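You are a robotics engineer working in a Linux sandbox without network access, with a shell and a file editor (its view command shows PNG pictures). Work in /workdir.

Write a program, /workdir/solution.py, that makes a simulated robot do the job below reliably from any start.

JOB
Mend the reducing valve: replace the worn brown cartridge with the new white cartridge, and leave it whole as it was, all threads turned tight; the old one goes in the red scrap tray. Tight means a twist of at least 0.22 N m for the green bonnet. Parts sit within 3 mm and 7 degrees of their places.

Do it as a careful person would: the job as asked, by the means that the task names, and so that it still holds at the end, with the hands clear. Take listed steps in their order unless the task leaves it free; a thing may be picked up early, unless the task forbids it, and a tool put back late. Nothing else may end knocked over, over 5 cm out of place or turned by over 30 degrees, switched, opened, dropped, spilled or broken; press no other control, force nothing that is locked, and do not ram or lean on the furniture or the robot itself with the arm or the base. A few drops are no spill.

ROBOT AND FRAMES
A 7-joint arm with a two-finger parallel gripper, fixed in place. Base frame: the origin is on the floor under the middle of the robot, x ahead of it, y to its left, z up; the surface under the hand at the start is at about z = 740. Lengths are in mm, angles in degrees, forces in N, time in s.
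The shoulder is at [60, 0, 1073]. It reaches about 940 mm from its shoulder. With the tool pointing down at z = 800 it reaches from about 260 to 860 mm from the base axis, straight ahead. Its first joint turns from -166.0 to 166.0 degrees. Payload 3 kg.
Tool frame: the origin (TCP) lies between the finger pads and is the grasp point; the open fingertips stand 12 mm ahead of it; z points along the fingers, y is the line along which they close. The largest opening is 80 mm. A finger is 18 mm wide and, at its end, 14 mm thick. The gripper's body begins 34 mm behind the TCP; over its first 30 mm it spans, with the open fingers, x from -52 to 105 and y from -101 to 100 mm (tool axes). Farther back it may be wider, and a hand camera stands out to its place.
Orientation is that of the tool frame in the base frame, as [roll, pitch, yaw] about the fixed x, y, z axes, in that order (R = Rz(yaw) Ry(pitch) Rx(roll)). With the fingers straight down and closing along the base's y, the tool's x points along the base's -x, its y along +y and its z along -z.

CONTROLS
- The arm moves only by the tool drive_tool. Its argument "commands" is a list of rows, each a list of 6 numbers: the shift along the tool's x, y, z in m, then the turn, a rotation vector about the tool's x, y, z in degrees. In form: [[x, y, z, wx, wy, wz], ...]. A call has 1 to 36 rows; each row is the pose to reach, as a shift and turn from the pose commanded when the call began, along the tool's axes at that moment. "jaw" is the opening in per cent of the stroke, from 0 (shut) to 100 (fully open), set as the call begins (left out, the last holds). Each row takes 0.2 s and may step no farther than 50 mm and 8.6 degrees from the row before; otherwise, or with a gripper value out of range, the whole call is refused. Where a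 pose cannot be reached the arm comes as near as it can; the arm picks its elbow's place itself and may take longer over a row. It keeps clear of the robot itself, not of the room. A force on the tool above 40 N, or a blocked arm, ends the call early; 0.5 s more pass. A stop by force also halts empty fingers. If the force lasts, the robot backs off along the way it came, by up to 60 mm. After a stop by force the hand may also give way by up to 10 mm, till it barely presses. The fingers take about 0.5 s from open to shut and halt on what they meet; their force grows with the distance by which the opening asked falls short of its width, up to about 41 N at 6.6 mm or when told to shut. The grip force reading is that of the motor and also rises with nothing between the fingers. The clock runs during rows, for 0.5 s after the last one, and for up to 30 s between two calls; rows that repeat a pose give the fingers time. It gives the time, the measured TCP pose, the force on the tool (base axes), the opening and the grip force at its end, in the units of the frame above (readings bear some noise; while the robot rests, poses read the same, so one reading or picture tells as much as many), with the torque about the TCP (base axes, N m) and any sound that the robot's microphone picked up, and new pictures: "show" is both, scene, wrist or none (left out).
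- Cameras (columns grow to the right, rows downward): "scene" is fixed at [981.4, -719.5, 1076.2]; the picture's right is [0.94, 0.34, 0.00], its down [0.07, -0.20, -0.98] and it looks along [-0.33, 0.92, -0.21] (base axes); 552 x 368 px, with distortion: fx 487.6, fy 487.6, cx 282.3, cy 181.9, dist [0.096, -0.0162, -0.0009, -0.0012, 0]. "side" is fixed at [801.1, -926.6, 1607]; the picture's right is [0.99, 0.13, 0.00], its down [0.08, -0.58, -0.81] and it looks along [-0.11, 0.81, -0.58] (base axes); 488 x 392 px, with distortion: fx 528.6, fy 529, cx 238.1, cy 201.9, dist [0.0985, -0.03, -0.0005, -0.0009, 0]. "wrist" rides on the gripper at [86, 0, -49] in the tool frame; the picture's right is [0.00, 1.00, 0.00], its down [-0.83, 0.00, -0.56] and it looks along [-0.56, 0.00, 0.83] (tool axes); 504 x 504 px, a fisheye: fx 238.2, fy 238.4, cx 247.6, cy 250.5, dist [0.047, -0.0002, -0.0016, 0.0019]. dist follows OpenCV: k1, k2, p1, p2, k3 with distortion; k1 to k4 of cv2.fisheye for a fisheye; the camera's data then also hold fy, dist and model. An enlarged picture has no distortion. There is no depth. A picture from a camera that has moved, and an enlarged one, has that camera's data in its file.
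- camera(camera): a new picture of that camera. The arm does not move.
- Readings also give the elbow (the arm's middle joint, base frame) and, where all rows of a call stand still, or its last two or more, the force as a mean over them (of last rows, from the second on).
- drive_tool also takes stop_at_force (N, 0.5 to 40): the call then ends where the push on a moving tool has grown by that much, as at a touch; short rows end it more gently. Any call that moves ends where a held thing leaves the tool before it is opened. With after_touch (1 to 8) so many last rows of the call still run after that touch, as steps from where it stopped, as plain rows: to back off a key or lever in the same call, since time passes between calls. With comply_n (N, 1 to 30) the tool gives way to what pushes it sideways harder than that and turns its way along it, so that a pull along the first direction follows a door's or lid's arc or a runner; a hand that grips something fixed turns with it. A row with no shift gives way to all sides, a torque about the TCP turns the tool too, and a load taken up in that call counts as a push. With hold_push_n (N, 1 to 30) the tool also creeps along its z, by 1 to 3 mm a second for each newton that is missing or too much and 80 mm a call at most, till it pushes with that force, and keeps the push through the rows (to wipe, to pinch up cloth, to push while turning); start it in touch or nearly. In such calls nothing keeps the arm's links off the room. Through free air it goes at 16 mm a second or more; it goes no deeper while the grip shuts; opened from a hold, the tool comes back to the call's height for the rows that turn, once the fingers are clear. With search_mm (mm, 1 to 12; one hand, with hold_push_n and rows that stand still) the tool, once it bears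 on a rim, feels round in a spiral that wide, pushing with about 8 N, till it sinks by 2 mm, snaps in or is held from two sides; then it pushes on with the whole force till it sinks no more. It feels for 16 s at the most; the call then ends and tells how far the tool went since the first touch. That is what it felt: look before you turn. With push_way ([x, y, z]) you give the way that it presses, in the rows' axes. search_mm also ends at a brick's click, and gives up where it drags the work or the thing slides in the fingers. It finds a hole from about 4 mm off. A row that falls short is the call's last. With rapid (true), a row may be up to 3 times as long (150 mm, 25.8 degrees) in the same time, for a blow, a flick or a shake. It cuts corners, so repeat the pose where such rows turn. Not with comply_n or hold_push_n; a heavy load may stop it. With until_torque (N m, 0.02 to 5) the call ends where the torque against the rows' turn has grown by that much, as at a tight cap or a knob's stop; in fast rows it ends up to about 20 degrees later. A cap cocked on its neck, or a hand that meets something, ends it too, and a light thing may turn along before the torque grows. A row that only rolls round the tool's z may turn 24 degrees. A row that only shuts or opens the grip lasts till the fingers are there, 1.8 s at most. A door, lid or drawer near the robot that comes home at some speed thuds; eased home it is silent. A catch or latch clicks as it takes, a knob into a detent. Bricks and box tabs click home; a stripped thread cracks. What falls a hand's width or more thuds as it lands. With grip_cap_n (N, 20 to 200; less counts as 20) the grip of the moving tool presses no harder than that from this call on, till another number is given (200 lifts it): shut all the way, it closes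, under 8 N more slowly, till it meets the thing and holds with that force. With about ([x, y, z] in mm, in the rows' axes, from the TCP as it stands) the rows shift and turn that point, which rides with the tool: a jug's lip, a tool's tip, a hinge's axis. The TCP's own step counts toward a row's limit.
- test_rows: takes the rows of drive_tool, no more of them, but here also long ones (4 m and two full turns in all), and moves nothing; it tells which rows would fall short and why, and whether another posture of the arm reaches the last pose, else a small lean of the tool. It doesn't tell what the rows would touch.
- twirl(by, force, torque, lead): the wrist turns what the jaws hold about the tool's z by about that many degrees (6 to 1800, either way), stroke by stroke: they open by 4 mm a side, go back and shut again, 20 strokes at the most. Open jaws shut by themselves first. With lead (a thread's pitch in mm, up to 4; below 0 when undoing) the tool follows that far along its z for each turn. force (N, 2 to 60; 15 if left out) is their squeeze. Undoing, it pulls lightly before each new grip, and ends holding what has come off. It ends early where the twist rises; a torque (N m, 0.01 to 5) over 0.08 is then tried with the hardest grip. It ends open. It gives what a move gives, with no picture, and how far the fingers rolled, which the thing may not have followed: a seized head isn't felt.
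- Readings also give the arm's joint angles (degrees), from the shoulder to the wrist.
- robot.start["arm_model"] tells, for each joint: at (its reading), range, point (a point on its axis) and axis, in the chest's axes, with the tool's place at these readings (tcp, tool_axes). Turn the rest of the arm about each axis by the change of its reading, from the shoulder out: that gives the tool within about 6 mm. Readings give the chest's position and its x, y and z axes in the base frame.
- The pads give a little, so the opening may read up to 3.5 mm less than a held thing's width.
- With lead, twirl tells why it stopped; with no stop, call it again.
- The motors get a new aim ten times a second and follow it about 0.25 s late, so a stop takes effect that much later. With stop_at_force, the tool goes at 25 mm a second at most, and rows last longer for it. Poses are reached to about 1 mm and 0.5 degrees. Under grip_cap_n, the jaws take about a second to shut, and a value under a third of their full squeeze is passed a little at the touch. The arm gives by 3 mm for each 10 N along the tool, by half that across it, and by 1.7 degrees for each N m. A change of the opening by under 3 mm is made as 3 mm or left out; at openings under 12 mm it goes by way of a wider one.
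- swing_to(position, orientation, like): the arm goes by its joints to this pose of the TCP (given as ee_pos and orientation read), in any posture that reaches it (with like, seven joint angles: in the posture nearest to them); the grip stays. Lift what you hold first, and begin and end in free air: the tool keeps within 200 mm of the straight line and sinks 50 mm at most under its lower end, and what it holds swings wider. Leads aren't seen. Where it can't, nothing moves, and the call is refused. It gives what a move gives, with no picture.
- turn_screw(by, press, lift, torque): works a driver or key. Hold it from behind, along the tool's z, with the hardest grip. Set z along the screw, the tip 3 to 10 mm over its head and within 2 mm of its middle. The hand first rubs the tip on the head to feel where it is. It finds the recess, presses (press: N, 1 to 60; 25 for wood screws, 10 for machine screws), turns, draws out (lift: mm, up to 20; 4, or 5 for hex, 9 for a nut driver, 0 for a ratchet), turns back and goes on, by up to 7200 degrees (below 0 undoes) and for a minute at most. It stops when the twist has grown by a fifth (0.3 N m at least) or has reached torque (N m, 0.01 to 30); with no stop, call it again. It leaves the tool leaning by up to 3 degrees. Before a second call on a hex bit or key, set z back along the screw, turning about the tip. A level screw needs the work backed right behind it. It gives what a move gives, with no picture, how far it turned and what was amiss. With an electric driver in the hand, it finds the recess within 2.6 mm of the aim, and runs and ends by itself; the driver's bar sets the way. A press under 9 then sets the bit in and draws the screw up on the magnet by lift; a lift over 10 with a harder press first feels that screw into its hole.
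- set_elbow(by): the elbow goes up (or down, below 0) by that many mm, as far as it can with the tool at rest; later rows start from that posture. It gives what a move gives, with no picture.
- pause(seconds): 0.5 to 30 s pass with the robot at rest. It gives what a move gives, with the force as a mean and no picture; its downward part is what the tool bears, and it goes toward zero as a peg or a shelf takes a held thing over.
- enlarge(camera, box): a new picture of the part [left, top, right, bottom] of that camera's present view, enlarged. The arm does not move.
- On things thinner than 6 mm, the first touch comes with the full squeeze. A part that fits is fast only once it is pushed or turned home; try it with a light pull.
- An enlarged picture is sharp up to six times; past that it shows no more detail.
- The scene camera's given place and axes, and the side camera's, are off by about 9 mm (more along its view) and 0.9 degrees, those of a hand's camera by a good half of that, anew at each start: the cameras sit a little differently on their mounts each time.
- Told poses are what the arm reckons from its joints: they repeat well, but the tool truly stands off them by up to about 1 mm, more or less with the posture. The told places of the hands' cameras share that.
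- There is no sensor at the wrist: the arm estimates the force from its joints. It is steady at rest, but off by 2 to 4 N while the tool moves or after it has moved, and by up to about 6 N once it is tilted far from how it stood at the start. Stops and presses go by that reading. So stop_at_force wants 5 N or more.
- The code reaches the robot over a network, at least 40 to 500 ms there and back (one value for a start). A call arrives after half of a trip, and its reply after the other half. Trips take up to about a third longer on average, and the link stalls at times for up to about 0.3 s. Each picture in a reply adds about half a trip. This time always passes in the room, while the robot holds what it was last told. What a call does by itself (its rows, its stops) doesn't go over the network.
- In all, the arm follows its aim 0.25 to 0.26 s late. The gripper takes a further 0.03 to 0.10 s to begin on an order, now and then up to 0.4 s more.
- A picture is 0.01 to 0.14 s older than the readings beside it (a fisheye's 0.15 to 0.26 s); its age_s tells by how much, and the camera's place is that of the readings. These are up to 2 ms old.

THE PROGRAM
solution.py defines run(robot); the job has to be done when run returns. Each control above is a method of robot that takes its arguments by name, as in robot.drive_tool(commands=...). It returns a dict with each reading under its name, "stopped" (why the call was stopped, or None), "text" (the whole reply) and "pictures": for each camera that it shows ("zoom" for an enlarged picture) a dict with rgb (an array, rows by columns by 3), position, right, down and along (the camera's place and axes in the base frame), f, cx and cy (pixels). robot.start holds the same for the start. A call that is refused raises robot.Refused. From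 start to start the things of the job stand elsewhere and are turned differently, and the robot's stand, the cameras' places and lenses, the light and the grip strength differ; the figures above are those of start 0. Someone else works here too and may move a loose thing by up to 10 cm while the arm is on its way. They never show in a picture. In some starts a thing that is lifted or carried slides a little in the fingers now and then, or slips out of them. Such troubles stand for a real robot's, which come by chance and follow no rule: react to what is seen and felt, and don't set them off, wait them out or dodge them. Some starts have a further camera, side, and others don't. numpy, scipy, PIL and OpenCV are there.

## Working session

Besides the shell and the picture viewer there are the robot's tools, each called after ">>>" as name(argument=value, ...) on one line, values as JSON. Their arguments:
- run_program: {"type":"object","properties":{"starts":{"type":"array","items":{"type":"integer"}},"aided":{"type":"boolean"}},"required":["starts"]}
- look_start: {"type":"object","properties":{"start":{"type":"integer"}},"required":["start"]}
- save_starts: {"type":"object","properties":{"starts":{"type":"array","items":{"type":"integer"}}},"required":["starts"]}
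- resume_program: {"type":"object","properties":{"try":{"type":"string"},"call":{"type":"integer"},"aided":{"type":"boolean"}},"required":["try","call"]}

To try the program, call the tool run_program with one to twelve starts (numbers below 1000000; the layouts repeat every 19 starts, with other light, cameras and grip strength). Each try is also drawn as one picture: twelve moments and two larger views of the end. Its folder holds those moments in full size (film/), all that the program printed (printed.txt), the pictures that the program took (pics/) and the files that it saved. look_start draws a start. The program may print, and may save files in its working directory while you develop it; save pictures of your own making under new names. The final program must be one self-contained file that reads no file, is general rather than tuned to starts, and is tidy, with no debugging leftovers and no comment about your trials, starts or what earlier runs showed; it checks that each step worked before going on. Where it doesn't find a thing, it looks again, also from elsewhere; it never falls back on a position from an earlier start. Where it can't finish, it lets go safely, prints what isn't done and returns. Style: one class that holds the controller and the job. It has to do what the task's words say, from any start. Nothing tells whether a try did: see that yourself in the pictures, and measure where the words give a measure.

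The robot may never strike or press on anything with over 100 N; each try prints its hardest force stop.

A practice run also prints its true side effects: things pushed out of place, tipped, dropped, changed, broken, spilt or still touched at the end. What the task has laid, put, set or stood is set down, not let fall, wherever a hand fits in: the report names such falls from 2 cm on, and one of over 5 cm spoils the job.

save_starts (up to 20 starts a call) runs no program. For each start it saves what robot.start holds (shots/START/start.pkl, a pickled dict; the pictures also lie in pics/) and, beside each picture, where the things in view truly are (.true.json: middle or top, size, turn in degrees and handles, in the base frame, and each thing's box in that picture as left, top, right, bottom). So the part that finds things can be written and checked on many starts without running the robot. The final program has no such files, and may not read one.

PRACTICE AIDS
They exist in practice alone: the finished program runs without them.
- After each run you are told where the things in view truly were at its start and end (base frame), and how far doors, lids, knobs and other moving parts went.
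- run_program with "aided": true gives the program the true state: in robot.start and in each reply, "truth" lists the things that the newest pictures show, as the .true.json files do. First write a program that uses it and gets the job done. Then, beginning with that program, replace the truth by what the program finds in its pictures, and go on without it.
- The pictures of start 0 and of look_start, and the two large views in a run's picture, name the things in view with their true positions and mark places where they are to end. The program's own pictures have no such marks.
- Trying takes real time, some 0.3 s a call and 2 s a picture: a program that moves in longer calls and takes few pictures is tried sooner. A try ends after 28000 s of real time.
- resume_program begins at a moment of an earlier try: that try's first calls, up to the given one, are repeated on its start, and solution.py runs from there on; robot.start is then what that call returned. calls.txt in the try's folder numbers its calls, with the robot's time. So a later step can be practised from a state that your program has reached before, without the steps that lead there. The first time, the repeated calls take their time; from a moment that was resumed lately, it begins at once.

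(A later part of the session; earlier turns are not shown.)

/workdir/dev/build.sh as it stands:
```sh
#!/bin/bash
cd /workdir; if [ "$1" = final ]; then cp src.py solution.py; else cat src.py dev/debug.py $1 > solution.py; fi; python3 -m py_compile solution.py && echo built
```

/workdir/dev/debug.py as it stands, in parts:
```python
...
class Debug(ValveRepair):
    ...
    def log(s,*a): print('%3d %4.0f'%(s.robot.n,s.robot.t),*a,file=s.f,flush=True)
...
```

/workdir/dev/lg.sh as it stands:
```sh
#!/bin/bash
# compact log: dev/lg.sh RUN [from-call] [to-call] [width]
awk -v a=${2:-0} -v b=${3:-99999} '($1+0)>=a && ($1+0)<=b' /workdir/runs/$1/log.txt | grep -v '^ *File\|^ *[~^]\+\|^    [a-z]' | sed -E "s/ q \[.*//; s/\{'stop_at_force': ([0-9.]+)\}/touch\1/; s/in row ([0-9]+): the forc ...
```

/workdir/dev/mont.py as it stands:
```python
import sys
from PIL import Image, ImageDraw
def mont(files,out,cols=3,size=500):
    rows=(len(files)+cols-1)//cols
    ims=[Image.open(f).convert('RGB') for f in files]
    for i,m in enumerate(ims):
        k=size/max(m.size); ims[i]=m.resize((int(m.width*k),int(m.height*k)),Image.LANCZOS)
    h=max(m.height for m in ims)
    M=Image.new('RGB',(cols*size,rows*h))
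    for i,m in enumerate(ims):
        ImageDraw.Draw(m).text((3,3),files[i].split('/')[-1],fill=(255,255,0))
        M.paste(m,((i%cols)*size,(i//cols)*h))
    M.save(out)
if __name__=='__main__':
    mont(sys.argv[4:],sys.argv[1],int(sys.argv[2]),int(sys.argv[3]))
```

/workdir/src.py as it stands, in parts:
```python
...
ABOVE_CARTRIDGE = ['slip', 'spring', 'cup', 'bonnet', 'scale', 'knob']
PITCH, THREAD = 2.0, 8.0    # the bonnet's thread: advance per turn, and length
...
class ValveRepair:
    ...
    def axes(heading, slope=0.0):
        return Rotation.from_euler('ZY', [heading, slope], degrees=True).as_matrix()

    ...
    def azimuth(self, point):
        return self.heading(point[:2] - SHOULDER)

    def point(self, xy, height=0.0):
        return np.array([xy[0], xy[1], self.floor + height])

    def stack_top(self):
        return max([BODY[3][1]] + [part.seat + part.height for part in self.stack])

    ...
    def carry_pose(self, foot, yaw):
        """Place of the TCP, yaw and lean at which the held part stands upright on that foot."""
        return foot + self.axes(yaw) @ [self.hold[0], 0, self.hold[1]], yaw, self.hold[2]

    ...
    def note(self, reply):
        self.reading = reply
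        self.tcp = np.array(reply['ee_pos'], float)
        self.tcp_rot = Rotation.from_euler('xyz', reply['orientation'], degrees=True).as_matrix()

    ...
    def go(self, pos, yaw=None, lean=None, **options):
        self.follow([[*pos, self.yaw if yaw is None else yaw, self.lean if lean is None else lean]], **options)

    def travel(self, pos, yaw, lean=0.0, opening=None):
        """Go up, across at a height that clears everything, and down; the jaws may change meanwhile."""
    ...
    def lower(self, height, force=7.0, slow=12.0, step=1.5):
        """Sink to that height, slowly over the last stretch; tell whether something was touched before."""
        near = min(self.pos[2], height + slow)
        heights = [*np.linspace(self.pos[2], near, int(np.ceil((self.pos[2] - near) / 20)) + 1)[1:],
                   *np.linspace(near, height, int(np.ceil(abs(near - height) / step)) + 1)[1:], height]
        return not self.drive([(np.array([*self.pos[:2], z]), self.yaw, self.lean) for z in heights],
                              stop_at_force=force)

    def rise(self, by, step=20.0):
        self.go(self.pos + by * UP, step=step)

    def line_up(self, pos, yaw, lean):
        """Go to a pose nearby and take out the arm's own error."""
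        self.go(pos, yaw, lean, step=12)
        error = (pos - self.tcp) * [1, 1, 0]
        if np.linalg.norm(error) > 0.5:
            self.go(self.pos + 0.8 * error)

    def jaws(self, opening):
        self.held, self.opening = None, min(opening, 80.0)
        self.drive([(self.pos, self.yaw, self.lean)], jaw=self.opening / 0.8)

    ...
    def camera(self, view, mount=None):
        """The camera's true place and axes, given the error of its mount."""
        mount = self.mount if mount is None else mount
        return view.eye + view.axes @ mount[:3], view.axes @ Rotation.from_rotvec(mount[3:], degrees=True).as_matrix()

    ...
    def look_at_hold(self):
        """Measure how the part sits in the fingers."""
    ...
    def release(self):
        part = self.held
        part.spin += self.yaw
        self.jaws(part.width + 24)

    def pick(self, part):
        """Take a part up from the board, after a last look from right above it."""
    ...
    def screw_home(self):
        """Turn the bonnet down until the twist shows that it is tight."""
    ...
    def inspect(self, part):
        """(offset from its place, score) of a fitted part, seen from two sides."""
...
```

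```bash
cd /workdir && sed -n 754,840p src.py; ls runs | tail -30; ls shots/0 shots/0/pics; cat shots/0/pics/*wrist.true.json | head -60
```

```text
        raise RuntimeError('the bonnet does not get tight')

    def pull_off(self, part):
        """Take the topmost part off the valve."""
        yaw = self.azimuth(self.valve) + (-60 if part.name == 'bonnet' else 45)
        self.look_at_valve(yaw, part.width + 24)
        self.take(part, self.point(self.valve, part.seat + part.grip), yaw, 0.0)
        if part.name == 'bonnet':
            self.unscrew()
        self.rise(22, step=2)
        self.stack.remove(part)
        clear = self.carry_pose(self.point(self.valve, self.stack_top() + 16), self.yaw)[0][2] - self.pos[2]
        self.rise(max(clear, 1), step=8)

    def seat(self, part):
        """Lower the held part onto the valve until it is home."""
        azimuth = self.azimuth(self.valve)
        yaw = np.clip(self.nearest_turn(-part.spin, azimuth + 45), azimuth - 85, azimuth + 175)
        rest = part.seat + (THREAD if part.name == 'bonnet' else 0)
        for _ in range(4):
            self.look_at_valve(yaw)
            self.travel(*self.carry_pose(self.point(self.valve, self.stack_top() + 16), yaw))
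            self.look_at_hold()
            self.line_up(*self.carry_pose(self.point(self.valve, self.stack_top() + 6), yaw))
            height = self.carry_pose(self.point(self.valve, rest), yaw)[0][2]
            self.lower(height - (14 if part.push else 5), force=part.push or 7, slow=self.stack_top() + 25 - rest,
                       step=2)
            if self.pos[2] < height + (6 if part.name == 'spring' else 2.5):
                return
            self.go(self.carry_pose(self.point(self.valve, self.stack_top() + 20), yaw)[0], step=4)
        raise RuntimeError(f'the {part.label} does not go onto the valve')

    def inspect(self, part):
        """(offset from its place, score) of a fitted part, seen from two sides."""
        views, azimuth = [], self.azimuth(self.valve)
        for turn in (-45, 135) if self.yaw < azimuth + 45 else (135, -45):
            self.travel(self.point(self.valve, self.stack_top() + 42), azimuth + turn)
            views.append(self.zoom(self.point(self.valve, part.seat + part.height / 2), max(part.height + 20, 80)))
        foot, score = self.locate(views, [part.profile], self.point(self.valve, part.seat), reach=6)
        return foot - self.point(self.valve, part.seat), score

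    # ---- the job

    def take_off(self, part):
        if part.name == 'worn':
            self.pull_off(part)
            yaw = self.best_grasp(self.point(self.tray, 4 + part.grip), 37, self.obstacles(skip=['tray']), self.yaw)[1]
            self.set_down(self.tray, yaw, base=4)
        else:
            self.pull_off(part)
            self.set_down(*self.choose_spot(part))

    def put_on(self, part):
        try:
            self.pick(part)
        except LookupError:
            self.find(part)
            self.pick(part)
        if abs(self.hold[2]) > 4:
            place, _ = self.choose_spot(part)
            self.set_down(place, self.azimuth(place))
            self.pick(part)
        self.seat(part)
        self.stack.append(part)
        if part.name == 'bonnet':
            self.screw_home()
        self.release()
        self.rise(self.floor + self.stack_top() + 25 - self.pos[2])
        self.inspect(part)

    def run(self):
        self.explore()
        for name in ABOVE_CARTRIDGE[::-1] + ['worn']:
            self.take_off(self.parts[name])
        for name in ['new'] + ABOVE_CARTRIDGE:
            self.put_on(self.parts[name])
        self.rise(100)


def run(robot):
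    ValveRepair(robot).run()
011_start3
012_start3
013_start0
013_start1
013_start2
013_start3
013_start4
013_start5
013_start6
013_start7
013_start8
013_start9
014_start10
014_start11
014_start12
014_start13
014_start14
014_start15
014_start16
014_start17
014_start18
015_start3
016_start3
017_start3
018_start0
018_start1
018_start2
018_start4
018_start5
018_start6
shots/0:
pics
start.pkl

shots/0/pics:
000_scene.json
000_scene.png
000_scene.true.json
000_side.json
000_side.png
000_side.true.json
000_wrist.json
000_wrist.png
000_wrist.true.json
{"time_s": 0.0, "things": [{"name": "reducing valve body", "centre": [762.0, 157.0, 788.0], "size": [240.0, 120.0, 78.0], "yaw": -39.0, "tilt": 0, "foot_top_z": [749.0, 827.0], "box": [154, 272, 255, 359]}, {"name": "white cartridge", "centre": [910.0, -138.0, 775.0], "size": [45.0, 45.0, 52.0], "yaw": -7.0, "tilt": 0, "foot_top_z": [749.0, 801.0]}, {"name": "yellow scale ring", "centre": [762.0, 157.0, 898.0], "size": [47.0, 47.0, 9.0], "yaw": -39.0, "tilt": 0, "foot_top_z": [893.0, 902.0], "box": [180, 366, 206, 381]}, {"name": "green bonnet", "centre": [762.0, 157.0, 864.0], "size": [58.0, 58.0, 98.0], "yaw": -39.0, "tilt": 0, "foot_top_z": [815.0, 913.0], "box": [180, 330, 213, 370]}, {"name": "red setting knob", "centre": [762.0, 157.0, 913.0], "size": [34.0, 34.0, 20.0], "yaw": -39.0, "tilt": 0, "foot_top_z": [903.0, 923.0], "box": [182, 372, 202, 390]}, {"name": "red scrap tray", "top": [547.0, 301.0, 753.0], "size": [120.0, 100.0], "yaw": -45.0}, {"name": "red scrap tray", "centre": [547.0, 301.0, 764.0], "size": [130.0, 110.0, 30.0], "yaw": -45.0, "tilt": 0, "foot_top_z": [749.0, 779.0], "box": [222, 189, 322, 281]}]}
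```

View /workdir/start0/pics/000_side.png

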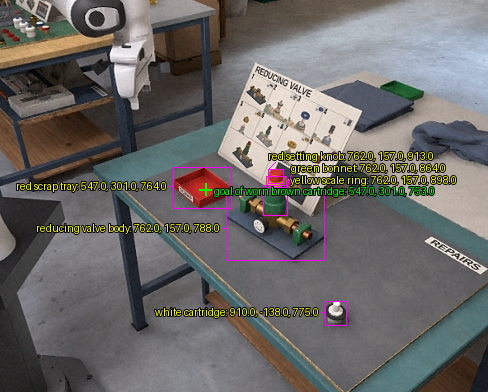

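```bash
cd /workdir && ls runs/018_start4 | head -80 | tr '\n' ' '; echo; ls runs/018_start4/pics | tail -5; dev/lg.sh 018_start4 290 | tail -22; ls runs/015_start3/pics/*zoom*png | tail -45 | awk 'NR%5==1' | tr '\n' ' '
```

```text
calls.txt f019_new0.jpg f021_body0.jpg f028_hold_knob0.jpg f034_body0.jpg f041_hold_scale0.jpg f047_body0.jpg f081_hold_bonnet0.jpg f087_body0.jpg f095_hold_cup0.jpg f101_body0.jpg f109_hold_spring0.jpg f115_body0.jpg f123_hold_slip0.jpg f129_body0.jpg f137_hold_worn0.jpg f143_new0.jpg f149_body0.jpg f151_hold_new0.jpg f160_new0.jpg f160_new1.jpg f162_slip0.jpg f169_body0.jpg f171_hold_slip0.jpg f180_slip0.jpg f180_slip1.jpg f182_spring0.jpg f189_body0.jpg f191_hold_spring0.jpg f200_spring0.jpg f200_spring1.jpg f202_cup0.jpg f209_body0.jpg f211_hold_cup0.jpg f220_cup0.jpg f220_cup1.jpg f222_bonnet0.jpg f229_body0.jpg f231_hold_bonnet0.jpg f271_bonnet0.jpg f271_bonnet1.jpg f273_scale0.jpg f280_body0.jpg f282_hold_scale0.jpg f290_scale0.jpg f290_scale1.jpg f292_knob0.jpg film film.png log.txt pics printed.txt solution.py 
336_zoom.png
344_wrist.json
344_wrist.png
345_scene.json
345_scene.png
290 577 locate scale 2 [526.5 251.2 893.5] shift [0.9 0.2 0.6] score 0.77 true [526. 252. 893.] tilt 0 ERR [ 0.5 -0.8 0.5]
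290 577 PUT_ON knob
290 577 PICK knob
292 581 locate knob 1 [670.4 293.9 748.9] shift [ 0.4 -1.1 -0. ] score 0.86 true [670. 295. 749.] tilt 0 ERR [ 0.4 -1.1 -0.1]
296 587 grip knob True 32.9 32.1 F [0.0, -1.9, -0.2] off [-0.4 1.5 0.2]
297 590 SEAT knob
298 592 drive {} 21 [589.7, 298.5, 951.9] [179.9, 0.1, 1.2] F [0.5, -1.8, 0.1] M [0.09, 0.15, -0.03] gap 0.0 24.8 in row 12: the held thing left the tool; the commanded pose is now ['heard: 
298 592 !! in seat LookupError the setting knob left the fingers
298 592 !! in put_on LookupError the setting knob left the fingers
298 592 Traceback (most recent call last):
301 595 worn true [391. 470. 753.] tilt 0
301 595 new true [527. 252. 803.] tilt 0
301 595 slip true [527. 252. 830.] tilt 0 (old)
301 595 spring true [527. 251. 835.] tilt 0 (old)
301 595 cup true [528. 251. 865.] tilt 0 (old)
301 595 bonnet true [526. 252. 815.] tilt 0
301 595 scale true [526. 252. 893.] tilt 0
301 595 knob true [627. 294. 749.] tilt 0
301 595 body true [526. 252. 749.] tilt 0
301 595 tray true [390. 468. 749.] tilt 0
301 595 leaflet true [621. 594. 749.] tilt 0
301 595 END real 701 cpu 14
runs/015_start3/pics/232_zoom.png runs/015_start3/pics/251_zoom.png runs/015_start3/pics/270_zoom.png runs/015_start3/pics/289_zoom.png runs/015_start3/pics/308_zoom.png runs/015_start3/pics/327_zoom.png runs/015_start3/pics/346_zoom.png runs/015_start3/pics/365_zoom.png runs/015_start3/pics/384_zoom.png 
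```

```bash
cd /workdir && python3 dev/mont.py pics/m.png 4 380 $(ls runs/015_start3/pics/*zoom*png | tail -45 | awk 'NR%5==1') $(ls runs/018_start4/pics/*wrist*png | tail -1) && echo ok
```

```text
ok
```

View /workdir/pics/m.png

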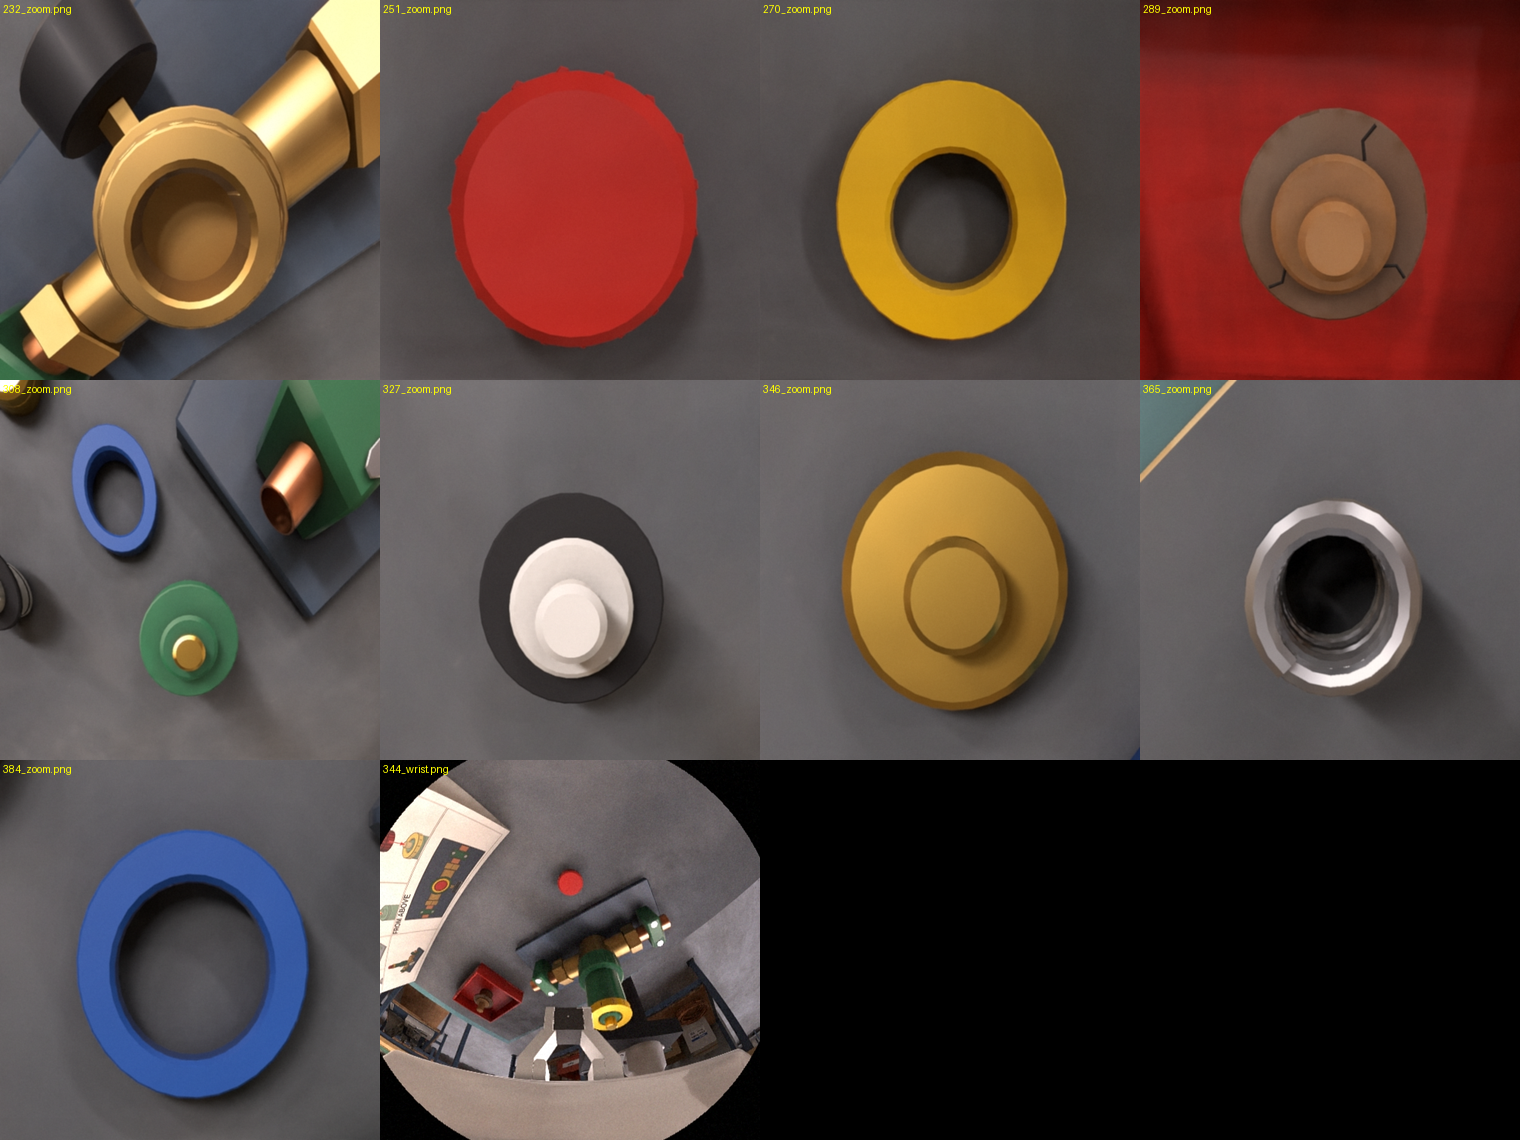

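```bash
cd /workdir && for r in 018_start0 018_start1 018_start4 017_start3; do echo $r; grep -h 'mount\| locate [a-z]* 2\| locate body' runs/$r/log.txt | sed -E 's/ +/ /g; s/shift.*score/sc/; s/true.*ERR/ERR/' | awk '{printf "%s | ", $0} NR%3==0{print ""}' | sed -E 's/[0-9]+ [0-9]+ locate //g; s/ ERR \[[^]]*\]//g' | cut -c1-200; echo; done
```

```text
018_start0
 15 21 mount [ 6. 6.9 6. 0.2 1. -0.3] score 0.58 |  body 1 [762.8 156.1 749.4] sc 0.66 |  body 1 [762.6 156.8 749.4] sc 0.70 | 
 body 1 [762.8 156. 749.4] sc 0.63 |  body 1 [762.4 156.3 749.4] sc 0.57 | body 1 [761.9 156.1 749.4] sc 0.61 | 
body 1 [764.2 156.9 749.4] sc 0.66 | body 1 [763.4 156.1 749.4] sc 0.59 | body 1 [762.5 156.2 749.4] sc 0.73 | 
new 2 [763.8 156.3 803.2] sc 0.70 | body 1 [764.2 156.2 749.4] sc 0.65 | slip 2 [764.2 156.3 830.7] sc 0.65 | 
body 1 [763.9 156. 749.4] sc 0.56 | spring 2 [764.1 155.3 834.9] sc 0.59 | body 1 [765. 155.2 749.4] sc 0.45 | 
body 1 [764.8 155.5 749.4] sc 0.46 | body 1 [763.8 155.6 749.4] sc 0.48 | body 1 [764.4 155.7 749.4] sc 0.46 | 
cup 2 [765.4 155.8 865.6] sc 0.77 | body 1 [765.7 156. 749.4] sc 0.58 | 302 552 drive {'until_torque': 0.3} 36 [760.1, 159.3, 884.8] [179.7, -0.3, -175.6] F [1.0, 0.6, -2.1] M [-0.06, 0.1, -0.24] gap 
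bonnet 2 [763.9 158.9 816.4] sc 0.60 | body 1 [764.4 158.9 749.4] sc 0.66 | body 1 [764.4 159.5 749.4] sc 0.58 | 
body 1 [764.1 158.9 749.4] sc 0.70 | body 1 [764.2 158.5 749.4] sc 0.70 | 

018_start1
 15 24 mount [-0.9 7.1 9.2 0.3 0.2 0.2] score 0.64 |  body 1 [754.7 217.7 748.9] sc 0.70 |  body 1 [754.6 217.9 748.9] sc 0.71 | 
 body 1 [754.4 217.4 748.9] sc 0.72 |  body 1 [753.2 217.4 748.9] sc 0.52 | body 1 [753.5 217.6 748.9] sc 0.48 | 
body 1 [753.8 217.5 748.9] sc 0.59 | body 1 [754.4 218.1 748.9] sc 0.70 | body 1 [754. 217.4 748.9] sc 0.65 | 
new 2 [754.7 217.6 803.1] sc 0.68 | body 1 [754.8 217.2 748.9] sc 0.59 | slip 2 [754.5 216.5 830.2] sc 0.68 | 
body 1 [754.5 217.1 748.9] sc 0.59 | spring 2 [754.8 216.6 834.6] sc 0.59 | body 1 [754.7 217.2 748.9] sc 0.56 | 
cup 2 [754.1 216.5 865.2] sc 0.80 | body 1 [754. 217.1 748.9] sc 0.55 | 260 507 drive {'until_torque': 0.3} 36 [753.6, 218.6, 884.5] [-179.9, 0.0, -170.8] F [1.1, 0.5, -0.5] M [0.13, 0.17, -0.17] gap 
bonnet 2 [753.9 217.8 815.4] sc 0.60 | body 1 [753.9 217.6 748.9] sc 0.64 | body 1 [754.1 217.7 748.9] sc 0.65 | 
scale 2 [753.5 217.8 893.8] sc 0.76 | body 1 [754. 218.3 748.9] sc 0.64 | knob 2 [753.9 218. 903. ] sc 0.81 | 

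018_start4
 14 22 mount [ -1.6 -1.6 -10.3 0.6 0.3 0. ] score 0.58 |  body 1 [525.2 250. 748.9] sc 0.63 |  body 1 [525.5 251. 748.9] sc 0.73 | 
 body 1 [526. 251. 748.9] sc 0.68 |  body 1 [525. 250. 748.9] sc 0.52 | body 1 [524.6 250.4 748.9] sc 0.55 | 
body 1 [525.1 250.3 748.9] sc 0.65 | body 1 [525.3 251. 748.9] sc 0.71 | body 1 [525.1 251.2 748.9] sc 0.73 | 
new 2 [526. 251.4 802.8] sc 0.75 | body 1 [525. 250.9 748.9] sc 0.63 | slip 2 [525.5 250.6 830.3] sc 0.73 | 
body 1 [525.3 250.7 748.9] sc 0.71 | spring 2 [525.6 250.3 834. ] sc 0.59 | body 1 [525.4 250.9 748.9] sc 0.64 | 
cup 2 [525.8 249.8 864.8] sc 0.77 | body 1 [525.6 250.6 748.9] sc 0.57 | 263 534 drive {'until_torque': 0.3} 36 [524.5, 251.8, 882.5] [-179.9, -0.2, -170.7] F [-1.7, -0.9, -1.0] M [0.15, -0.04, -0.35]
bonnet 2 [525.9 251.2 815.3] sc 0.69 | body 1 [525.9 251.3 748.9] sc 0.73 | scale 2 [526.5 251.2 893.5] sc 0.77 | 

017_start3
 21 31 mount [ 0.2 0.5 -0.6 0.6 0.1 0.1] score 0.57 |  body 1 [583.4 192.6 748.6] sc 0.61 |  body 1 [583.5 193.1 748.6] sc 0.62 | 
 body 1 [583.5 192. 748.6] sc 0.60 | body 1 [582.3 191.2 748.6] sc 0.48 | body 1 [582.5 191.8 748.6] sc 0.56 | 
body 1 [582.9 192. 748.6] sc 0.63 | body 1 [583.1 192.2 748.6] sc 0.68 | body 1 [583. 191.9 748.6] sc 0.67 | 
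new 2 [584. 192.4 802.7] sc 0.70 | body 1 [584.2 192.1 748.6] sc 0.61 | slip 2 [583.4 193.2 829.8] sc 0.65 | 
body 1 [584.3 193. 748.6] sc 0.61 | spring 2 [583.3 191.4 834.2] sc 0.58 | body 1 [583.8 191.6 748.6] sc 0.51 | 
cup 2 [583.4 191.9 864.8] sc 0.82 | body 1 [584. 192.9 748.6] sc 0.48 | 348 682 drive {'until_torque': 0.36} 36 [583.6, 193.1, 883.5] [-179.9, -0.1, 168.6] F [0.9, -0.5, 0.8] M [0.06, 0.07, -0.38] gap
bonnet 2 [583.2 192.5 815.2] sc 0.63 | body 1 [583.6 192.3 748.6] sc 0.61 | scale 2 [583.6 193. 893.1] sc 0.67 | 
body 1 [583.8 192.6 748.6] sc 0.46 | knob 2 [583. 192.6 902.5] sc 0.77 | 
```

```bash
cd /workdir && for r in 018_start0 018_start1 018_start4 017_start3; do echo $r; grep -h ' hold ' runs/$r/log.txt | sed -E 's/ +/ /g; s/true.*ERR/ERR/; s/^ ?[0-9]+ [0-9]+ hold //; s/ gap [0-9.]+//; s/ ERR.*//; s/score //' | awk '{printf "%s | ", $0} NR%3==0{print ""}' | cut -c1-220; echo; done
```

```text
018_start0
knob [ 0. 13.5 0. ] -> [-0.7 13. 0.2] 0.67 | scale [ 0. 13.6 0. ] -> [-0.3 11.9 0.7] 0.62 | bonnet [ 0. 67.4 0. ] -> [ 0.8 67.2 -1. ] 0.53 | 
cup [ 0. 13.3 0. ] -> [-0.2 12.5 0.5] 0.64 | spring [ 0. 29.8 0. ] -> [-0. 26.8 -0. ] 0.54 | slip [ 0. 14. 0.] -> [ 1.8 12.7 0.3] 0.55 | 
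worn [ 0. 48.3 0. ] -> [ 0.9 47.4 -0.7] 0.65 | new [ 0. 48. 30.2] -> [-2.8 46.7 29.7] 0.70 | new [ 0. 47.5 0. ] -> [-0.6 46.8 -0.4] 0.73 | 
slip [ 0. 13.5 0. ] -> [ 0.7 12.3 0.6] 0.58 | spring [ 0. 29.7 0. ] -> [ 0. 29.4 0. ] 0.53 | cup [ 0. 13.5 0. ] -> [-0.5 12.8 0.4] 0.67 | 
cup [-0.5 12.8 0.4] -> [-0.5 12.7 0.7] 0.67 | cup [-0.5 12.7 0.7] -> [-0.6 12.6 2. ] 0.65 | cup [-0.6 12.6 2. ] -> [-0.6 12.6 2.7] 0.66 | 
bonnet [ 0. 67.5 0. ] -> [-0.6 67. -0.1] 0.44 | scale [ 0. 13. 0.] -> [ 0.6 11.7 0.6] 0.62 | scale [ 0.6 11.7 0.6] -> [ 0.7 11.7 1. ] 0.64 | 
scale [ 0.7 11.7 1. ] -> [ 0.6 11.7 1. ] 0.63 | scale [ 0.6 11.7 1. ] -> [ 0.6 11.7 1.6] 0.63 | 

018_start1
knob [ 0. 13.8 0. ] -> [-0.6 13.5 0.1] 0.52 | scale [ 0. 13.2 0. ] -> [-0.2 12.2 0.3] 0.49 | bonnet [ 0. 67.7 0. ] -> [-0.3 67.3 0.6] 0.39 | 
cup [ 0. 12.7 0. ] -> [-0.3 12.9 -0.2] 0.48 | spring [ 0. 29.8 0. ] -> [-0. 29. -0.] 0.41 | slip [ 0. 13. 0.] -> [-0. 12.5 0.4] 0.45 | 
worn [ 0. 48.4 0. ] -> [-0.5 50.2 -0.7] 0.53 | new [ 0. 47.1 0. ] -> [-0.6 47.3 0.1] 0.57 | slip [ 0. 12.9 0. ] -> [-0.7 12.3 -0. ] 0.46 | 
spring [ 0. 30. 0.] -> [-0. 29.2 -0. ] 0.45 | cup [ 0. 13.8 0. ] -> [-0.8 13.4 -0.3] 0.52 | bonnet [ 0. 68.9 0. ] -> [-1.4 68.8 0.6] 0.34 | 
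scale [ 0. 13.4 0. ] -> [-2.2 14. -0.7] 0.53 | scale [-2.2 14. -0.7] -> [-2.7 18.2 -0.1] 0.32 | knob [ 0. 14.1 0. ] -> [ 0.1 13.5 0.4] 0.59 | 

018_start4
knob [ 0. 13.4 0. ] -> [-0.4 13.5 0.1] 0.49 | scale [ 0. 13.7 0. ] -> [-0.6 13. 0.2] 0.44 | bonnet [ 0. 68.1 0. ] -> [ 0. 68.5 0.5] 0.31 | 
cup [ 0. 13.5 0. ] -> [-1. 14.8 -0.1] 0.46 | spring [ 0. 30.6 0. ] -> [-0. 29.9 0. ] 0.31 | slip [ 0. 14.1 0. ] -> [-0.6 13.8 -0.1] 0.42 | 
worn [ 0. 47. 0.] -> [-1.6 47. -0.8] 0.44 | new [ 0. 46. 0.] -> [-1.5 46.8 0.2] 0.57 | slip [ 0. 13.6 0. ] -> [-1.2 13.9 -0.2] 0.44 | 
spring [ 0. 29. 0.] -> [-0. 29.3 -0. ] 0.45 | cup [ 0. 13.6 0. ] -> [-0.3 14.4 -0.7] 0.42 | bonnet [ 0. 67.8 0. ] -> [-0.7 68.4 0.4] 0.33 | 
scale [ 0. 13. 0.] -> [-0.3 12.6 0.3] 0.44 | 

017_start3
knob [ 0. 14.2 0. ] -> [-0. 14.1 0.4] 0.49 | scale [ 0. 13.7 0. ] -> [-0.4 13.4 0.1] 0.49 | bonnet [ 0. 68.5 0. ] -> [ 0. 67.9 0.6] 0.41 | 
cup [ 0. 13.7 0. ] -> [-0.4 16.9 0.2] 0.58 | spring [ 0. 29.8 0. ] -> [-2.1 30.8 -0.4] 0.61 | slip [ 0. 13.4 0. ] -> [-0.1 12.9 0.4] 0.53 | 
worn [ 0. 47.9 0. ] -> [-1.4 48.1 0.1] 0.58 | new [ 0. 47.8 0. ] -> [-0.7 47.6 0.3] 0.69 | slip [ 0. 12.8 0. ] -> [ 0.9 12.4 0.3] 0.53 | 
spring [ 0. 30.1 0. ] -> [-2.6 31. -0.6] 0.59 | cup [ 0. 13.7 0. ] -> [-0.2 13.6 0.4] 0.58 | bonnet [ 0. 68.4 0. ] -> [-0.4 68.3 0.8] 0.40 | 
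scale [ 0. 13.8 0. ] -> [ 1.4 13.4 0.5] 0.58 | knob [ 0. 13.5 0. ] -> [ 0.5 13.2 0.8] 0.63 | 
```

```bash
cd /workdir && dev/lg.sh 017_start3 1 180 | grep -i 'mount\|calibr\|SET_DOWN\|TAKE_OFF\|locate new' | cut -c1-170; sed -n 170,180p runs/017_start3/calls.txt | cut -c1-150; cat dev/e13.py | head -20
```

```text
 21 31 mount [ 0.2 0.5 -0.6 0.6 0.1 0.1] score 0.57 true [585. 192. 749.] tilt 0 ERR [-1.8 0.6 0. ]
 26 47 calibrated True floor 748.6
 30 57 locate new 1 [729.1 -25.7 748.6] shift [ 4.1 -5.7 -0. ] score 0.69 true [730. -27. 749.] tilt 0 ERR [-0.9 1.3 -0.4]
 30 57 TAKE_OFF knob
 39 74 SET_DOWN [760. 100.] -66.86989764584402
 46 91 TAKE_OFF scale
 55 112 SET_DOWN [640. 10.] -44.01223960036019
 62 128 TAKE_OFF bonnet
104 223 SET_DOWN [595. 340.] 62.43653060148162
111 238 TAKE_OFF cup
120 253 SET_DOWN [775. 205.] 75.99830057611189
127 266 TAKE_OFF spring
137 283 SET_DOWN [550. 85.] 69.8411317596344
144 294 TAKE_OFF slip
153 311 SET_DOWN [805. 25.] 76.92195595893143
160 324 TAKE_OFF worn
169 340 SET_DOWN [437.5 387.5] 65.13859237870832
170 342.8 s drive_tool
171 344.2 s drive_tool
172 344.4 s enlarge
173 345.8 s drive_tool
174 349.5 s drive_tool
175 350.6 s drive_tool
176 352.2 s drive_tool
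177 353.2 s drive_tool
178 354.4 s drive_tool
179 359.2 s drive_tool
180 360.4 s drive_tool
def run(robot):
    x=Y(robot); c=x.pic('scene'); x.pic('side')
    V=np.array(x.T['reducing valve body']['centre'])
    x.zoom(V,280,'scene'); x.zoom(V,280,'side')
    P=np.array([640,0,930.]); d=P-c['position']; b=np.degrees(np.arctan2(d[1],d[0])); print(b)
    x.go([x.cp[0],x.cp[1],1050])
    x.go([640,0,1050],down(b-90))
    x.go(P,down(b-90),hold=1,jaw=100); x.zoom(P+[0,0,70],300,'scene'); print(x.p,x.R)
    x.go(P,down(b),hold=1); x.zoom(P+[0,0,70],300,'scene'); print(x.p,x.R)
    x.jaw(30); x.zoom(P+[0,0,20],150,'scene')
    x.go([640,0,1000],down(20)); x.go([V[0]+70,V[1]+30,1000],down(20),hold=1); x.zoom(V,330)
```

```bash
cd /workdir && cat > dev/x1.py <<'EOF'
def run(robot):
    robot.start=robot.camera(camera='wrist')
    j=Debug(robot); j.mount=np.array([0.2,0.5,-0.6,0.6,0.1,0.1]); j.floor=748.6; j.valve=np.array([583.2,192.6]); j.tray=np.array([437.5,387.5]); j.stack=[]
    j.fittings=np.array([[0,0,110,63.]])
    for n,p,h in (('new',(729.1,-25.7),0),('knob',(760,100),-67),('scale',(640,10),-44),('bonnet',(595,340),62),('cup',(775,205),76),('spring',(550,85),70),('slip',(805,25),77)):
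        j.parts[n].foot=j.point(p); j.parts[n].heading=h
    try:
      j.jaws(40); j.rise(80)
      for n in ['new']+ABOVE_CARTRIDGE:
        part=j.parts[n]; f=j.fittings; j.fittings=np.zeros((0,4)); j.pick(part); j.fittings=f
        yaw=j.azimuth(j.valve)+45; rest=part.seat+(THREAD if n=='bonnet' else 0)
        for off in ([(2,0),(0,2),(-3.2,0),(0,0)] if n not in('new','knob') else [(-3.2,0)]):
            j.travel(*j.carry_pose(j.point(j.valve,j.stack_top()+16),yaw)); j.look_at_hold()
            aim=j.valve+j.axes(yaw)[:2,:2]@off
            j.line_up(*j.carry_pose(j.point(aim,j.stack_top()+6),yaw))
            height=j.carry_pose(j.point(j.valve,rest),yaw)[0][2]
            j.lower(height-5,force=7,slow=j.stack_top()+25-rest,step=2)
            j.log('OFFSET',n,off,'left %.1f'%(j.tcp[2]-height),'F',j.reading['force'])
            if j.tcp[2]>height+2:
                p0=j.tcp.copy(); t0=j.robot.t
                o=j.robot.drive_tool(commands=[[0]*6]*3,hold_push_n=part.push or 8,search_mm=4); j.note(o); j.pos=j.tcp.copy()
                j.log('SEARCH left %.1f'%(j.tcp[2]-height),'moved',(j.tcp-p0)@j.axes(yaw),'t %.1f'%(j.robot.t-t0),'F',o['force'],'ori',o['orientation'],o['stopped'],'|',[l for l in o['text'].split('\n') if ':' not in l[:16] or 'search' in l][:3])
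            if off!=(0,0) and n not in('new','knob'):
                j.go(j.pos*[1,1,0]+[0,0,j.carry_pose(j.point(j.valve,j.stack_top()+20),yaw)[0][2]],step=4)
        j.stack.append(part)
        if n=='bonnet': j.screw_home()
        j.release(); j.rise(j.floor+j.stack_top()+25-j.pos[2]); j.inspect(part)
    except Exception: j.log(_tb.format_exc())
EOF
dev/build.sh dev/x1.py
```

```text
built
```

>>> resume_program(try="017_start3", call=176, aided=true)

```text
start 3: the program crashed; ended at 353 s after 1 calls; force stops 0; side effects: none; picture: runs/019_start3/film.png
truly, at the start (base frame, mm): reducing valve body middle [585.0, 192.0, 788.0], turned -32.0 degrees; white cartridge middle [730.0, -27.0, 775.0], turned -2.0 degrees; yellow scale ring middle [585.0, 192.0, 898.0], turned -32.0 degrees; green bonnet middle [585.0, 192.0, 864.0], turned -32.0 degrees; red setting knob middle [585.0, 192.0, 913.0], turned -32.0 degrees; red scrap tray top [440.0, 388.0, 753.0], turned -47.0 degrees; red scrap tray middle [440.0, 388.0, 764.0], turned -47.0 degrees; leaflet middle [673.0, 510.0, 882.0], turned -47.0 degrees
truly, at the end (base frame, mm): reducing valve body middle [584.0, 192.0, 788.0], turned -32.0 degrees; white cartridge middle [730.0, -27.0, 775.0], turned -2.0 degrees; blue slip ring middle [806.0, 24.0, 754.0], turned -27.0 degrees; steel spring middle [549.0, 82.0, 767.0], turned -28.0 degrees; brass spring cup middle [776.0, 204.0, 759.0], turned -26.0 degrees; yellow scale ring middle [641.0, 8.0, 753.0], turned -142.0 degrees; green bonnet middle [596.0, 339.0, 798.0], turned -110.0 degrees; red setting knob middle [761.0, 98.0, 759.0], turned -165.0 degrees; worn brown cartridge middle [439.0, 387.0, 779.0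], turned -35.0 degrees; red scrap tray top [440.0, 387.0, 753.0], turned -47.0 degrees; red scrap tray middle [440.0, 387.0, 764.0], turned -47.0 degrees; leaflet middle [673.0, 510.0, 882.0], turned -47.0 degrees; grey kitting board middle [694.0, 255.0, 744.0], turned -47.0 degrees
Traceback (most recent call last):
  File "solution.py", line 914, in run
    j=Debug(robot); j.mount=np.array([0.2,0.5,-0.6,0.6,0.1,0.1]); j.floor=748.6; j.valve=np.array([583.2,192.6]); j.tray=np.array([437.5,387.5]); j.stack=[]
  File "solution.py", line 860, in __init__
    super().__init__(Spy(robot,s.log))
    ~~~~~~~~~~~~~~~~^^^^^^^^^^^^^^^^^^
  File "solution.py", line 59, in __init__
    self.note(robot.start)
    ~~~~~~~~~^^^^^^^^^^^^^
  File "solution.py", line 167, in note
    self.tcp = np.array(reply['ee_pos'], float)
                        ~~~~~^^^^^^^^^^
KeyError: 'ee_pos'
```

```bash
cd /workdir && sed -i "s/    robot.start=robot.camera(camera='wrist')/    robot.start={**robot.pause(seconds=0.5),'pictures':robot.camera(camera='wrist')['pictures']}/" dev/x1.py && dev/build.sh dev/x1.py
```

```text
built
```

>>> resume_program(try="017_start3", call=176, aided=true)

```text
start 3: the program ran to its end; ended at 379 s after 15 calls; force stops 0; side effects: rv cartridge is still touched; picture: runs/020_start3/film.png
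truly, at the start (base frame, mm): reducing valve body middle [585.0, 192.0, 788.0], turned -32.0 degrees; white cartridge middle [730.0, -27.0, 775.0], turned -2.0 degrees; yellow scale ring middle [585.0, 192.0, 898.0], turned -32.0 degrees; green bonnet middle [585.0, 192.0, 864.0], turned -32.0 degrees; red setting knob middle [585.0, 192.0, 913.0], turned -32.0 degrees; red scrap tray top [440.0, 388.0, 753.0], turned -47.0 degrees; red scrap tray middle [440.0, 388.0, 764.0], turned -47.0 degrees; leaflet middle [673.0, 510.0, 882.0], turned -47.0 degrees
truly, at the end (base frame, mm): reducing valve body middle [584.0, 192.0, 788.0], turned -32.0 degrees; white cartridge middle [583.0, 190.0, 852.0], turned 63.0 degrees; blue slip ring middle [806.0, 24.0, 754.0], turned -27.0 degrees; steel spring middle [549.0, 82.0, 767.0], turned -28.0 degrees; brass spring cup middle [776.0, 204.0, 759.0], turned -26.0 degrees; yellow scale ring middle [641.0, 8.0, 753.0], turned -142.0 degrees; green bonnet middle [596.0, 339.0, 798.0], turned -110.0 degrees; red setting knob middle [761.0, 98.0, 759.0], turned -165.0 degrees; worn brown cartridge middle [439.0, 387.0, 779.0], turned -35.0 degrees; red scrap tray top [440.0, 387.0, 753.0], turned -47.0 degrees; grey kitting board middle [694.0, 255.0, 744.0], turned -47.0 degrees; red scrap tray middle [440.0, 387.0, 764.0], turned -47.0 degrees; leaflet middle [673.0, 510.0, 882.0], turned -47.0 degrees
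```

```bash
cd /workdir && grep -h 'OFFSET\|SEARCH\|Error\| hold \|locate .* 2' runs/020_start3/log.txt | sed -E 's/ +/ /g; s/true.*tilt/tilt/' | cut -c1-330
```

```text
 10 375 hold new [ 0. 48.7 0. ] -> [-0.4 47.9 0.1] score 0.57 gap 13.0 tilt 1 ERR [-0.7 0.8 0.2]
 12 379 OFFSET new (-3.2, 0) left 23.1 F [1.4, 1.3, 3.9]
```

```bash
cd /workdir && tail -8 runs/020_start3/log.txt | cut -c1-400
```

```text
    o=f(**kw); s.n+=1; s.t=o.get('time',s.t)
           ~~~~~~~~~~~~^^
Refused: 32 is not a number from 1 to 30
```

```bash
cd /workdir && sed -i "s/hold_push_n=part.push or 8/hold_push_n=min(part.push,30) or 8/" dev/x1.py && dev/build.sh dev/x1.py
```

```text
built
```

>>> resume_program(try="017_start3", call=176, aided=true)

```text
start 3: the program ran to its end; ended at 1010 s after 273 calls; force stops 1, the hardest at 105 N; side effects: none; picture: runs/021_start3/film.png
truly, at the start (base frame, mm): reducing valve body middle [585.0, 192.0, 788.0], turned -32.0 degrees; white cartridge middle [730.0, -27.0, 775.0], turned -2.0 degrees; yellow scale ring middle [585.0, 192.0, 898.0], turned -32.0 degrees; green bonnet middle [585.0, 192.0, 864.0], turned -32.0 degrees; red setting knob middle [585.0, 192.0, 913.0], turned -32.0 degrees; red scrap tray top [440.0, 388.0, 753.0], turned -47.0 degrees; red scrap tray middle [440.0, 388.0, 764.0], turned -47.0 degrees; leaflet middle [673.0, 510.0, 882.0], turned -47.0 degrees
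truly, at the end (base frame, mm): reducing valve body middle [582.0, 189.0, 788.0], turned -37.0 degrees; white cartridge middle [582.0, 189.0, 829.0], turned 61.0 degrees; blue slip ring middle [582.0, 189.0, 835.0], turned -48.0 degrees; steel spring middle [583.0, 190.0, 853.0], turned -39.0 degrees; brass spring cup middle [583.0, 190.0, 875.0], turned -58.0 degrees; yellow scale ring middle [582.0, 189.0, 898.0], turned -39.0 degrees; green bonnet middle [582.0, 189.0, 864.0], turned -96.0 degrees; red setting knob middle [582.0, 189.0, 914.0], turned -33.0 degrees; worn brown cartridge middle [439.0, 387.0, 779.0], turned -35.0 degrees; red scrap tray top [441.0, 388.0, 753.0], turned -47.0 degrees; grey kitting board middle [694.0, 255.0, 744.0], turned -47.0 degrees; red scrap tray middle [441.0, 388.0, 764.0], turned -47.0 degrees; leaflet middle [674.0, 510.0, 882.0], turned -47.0 degrees
```

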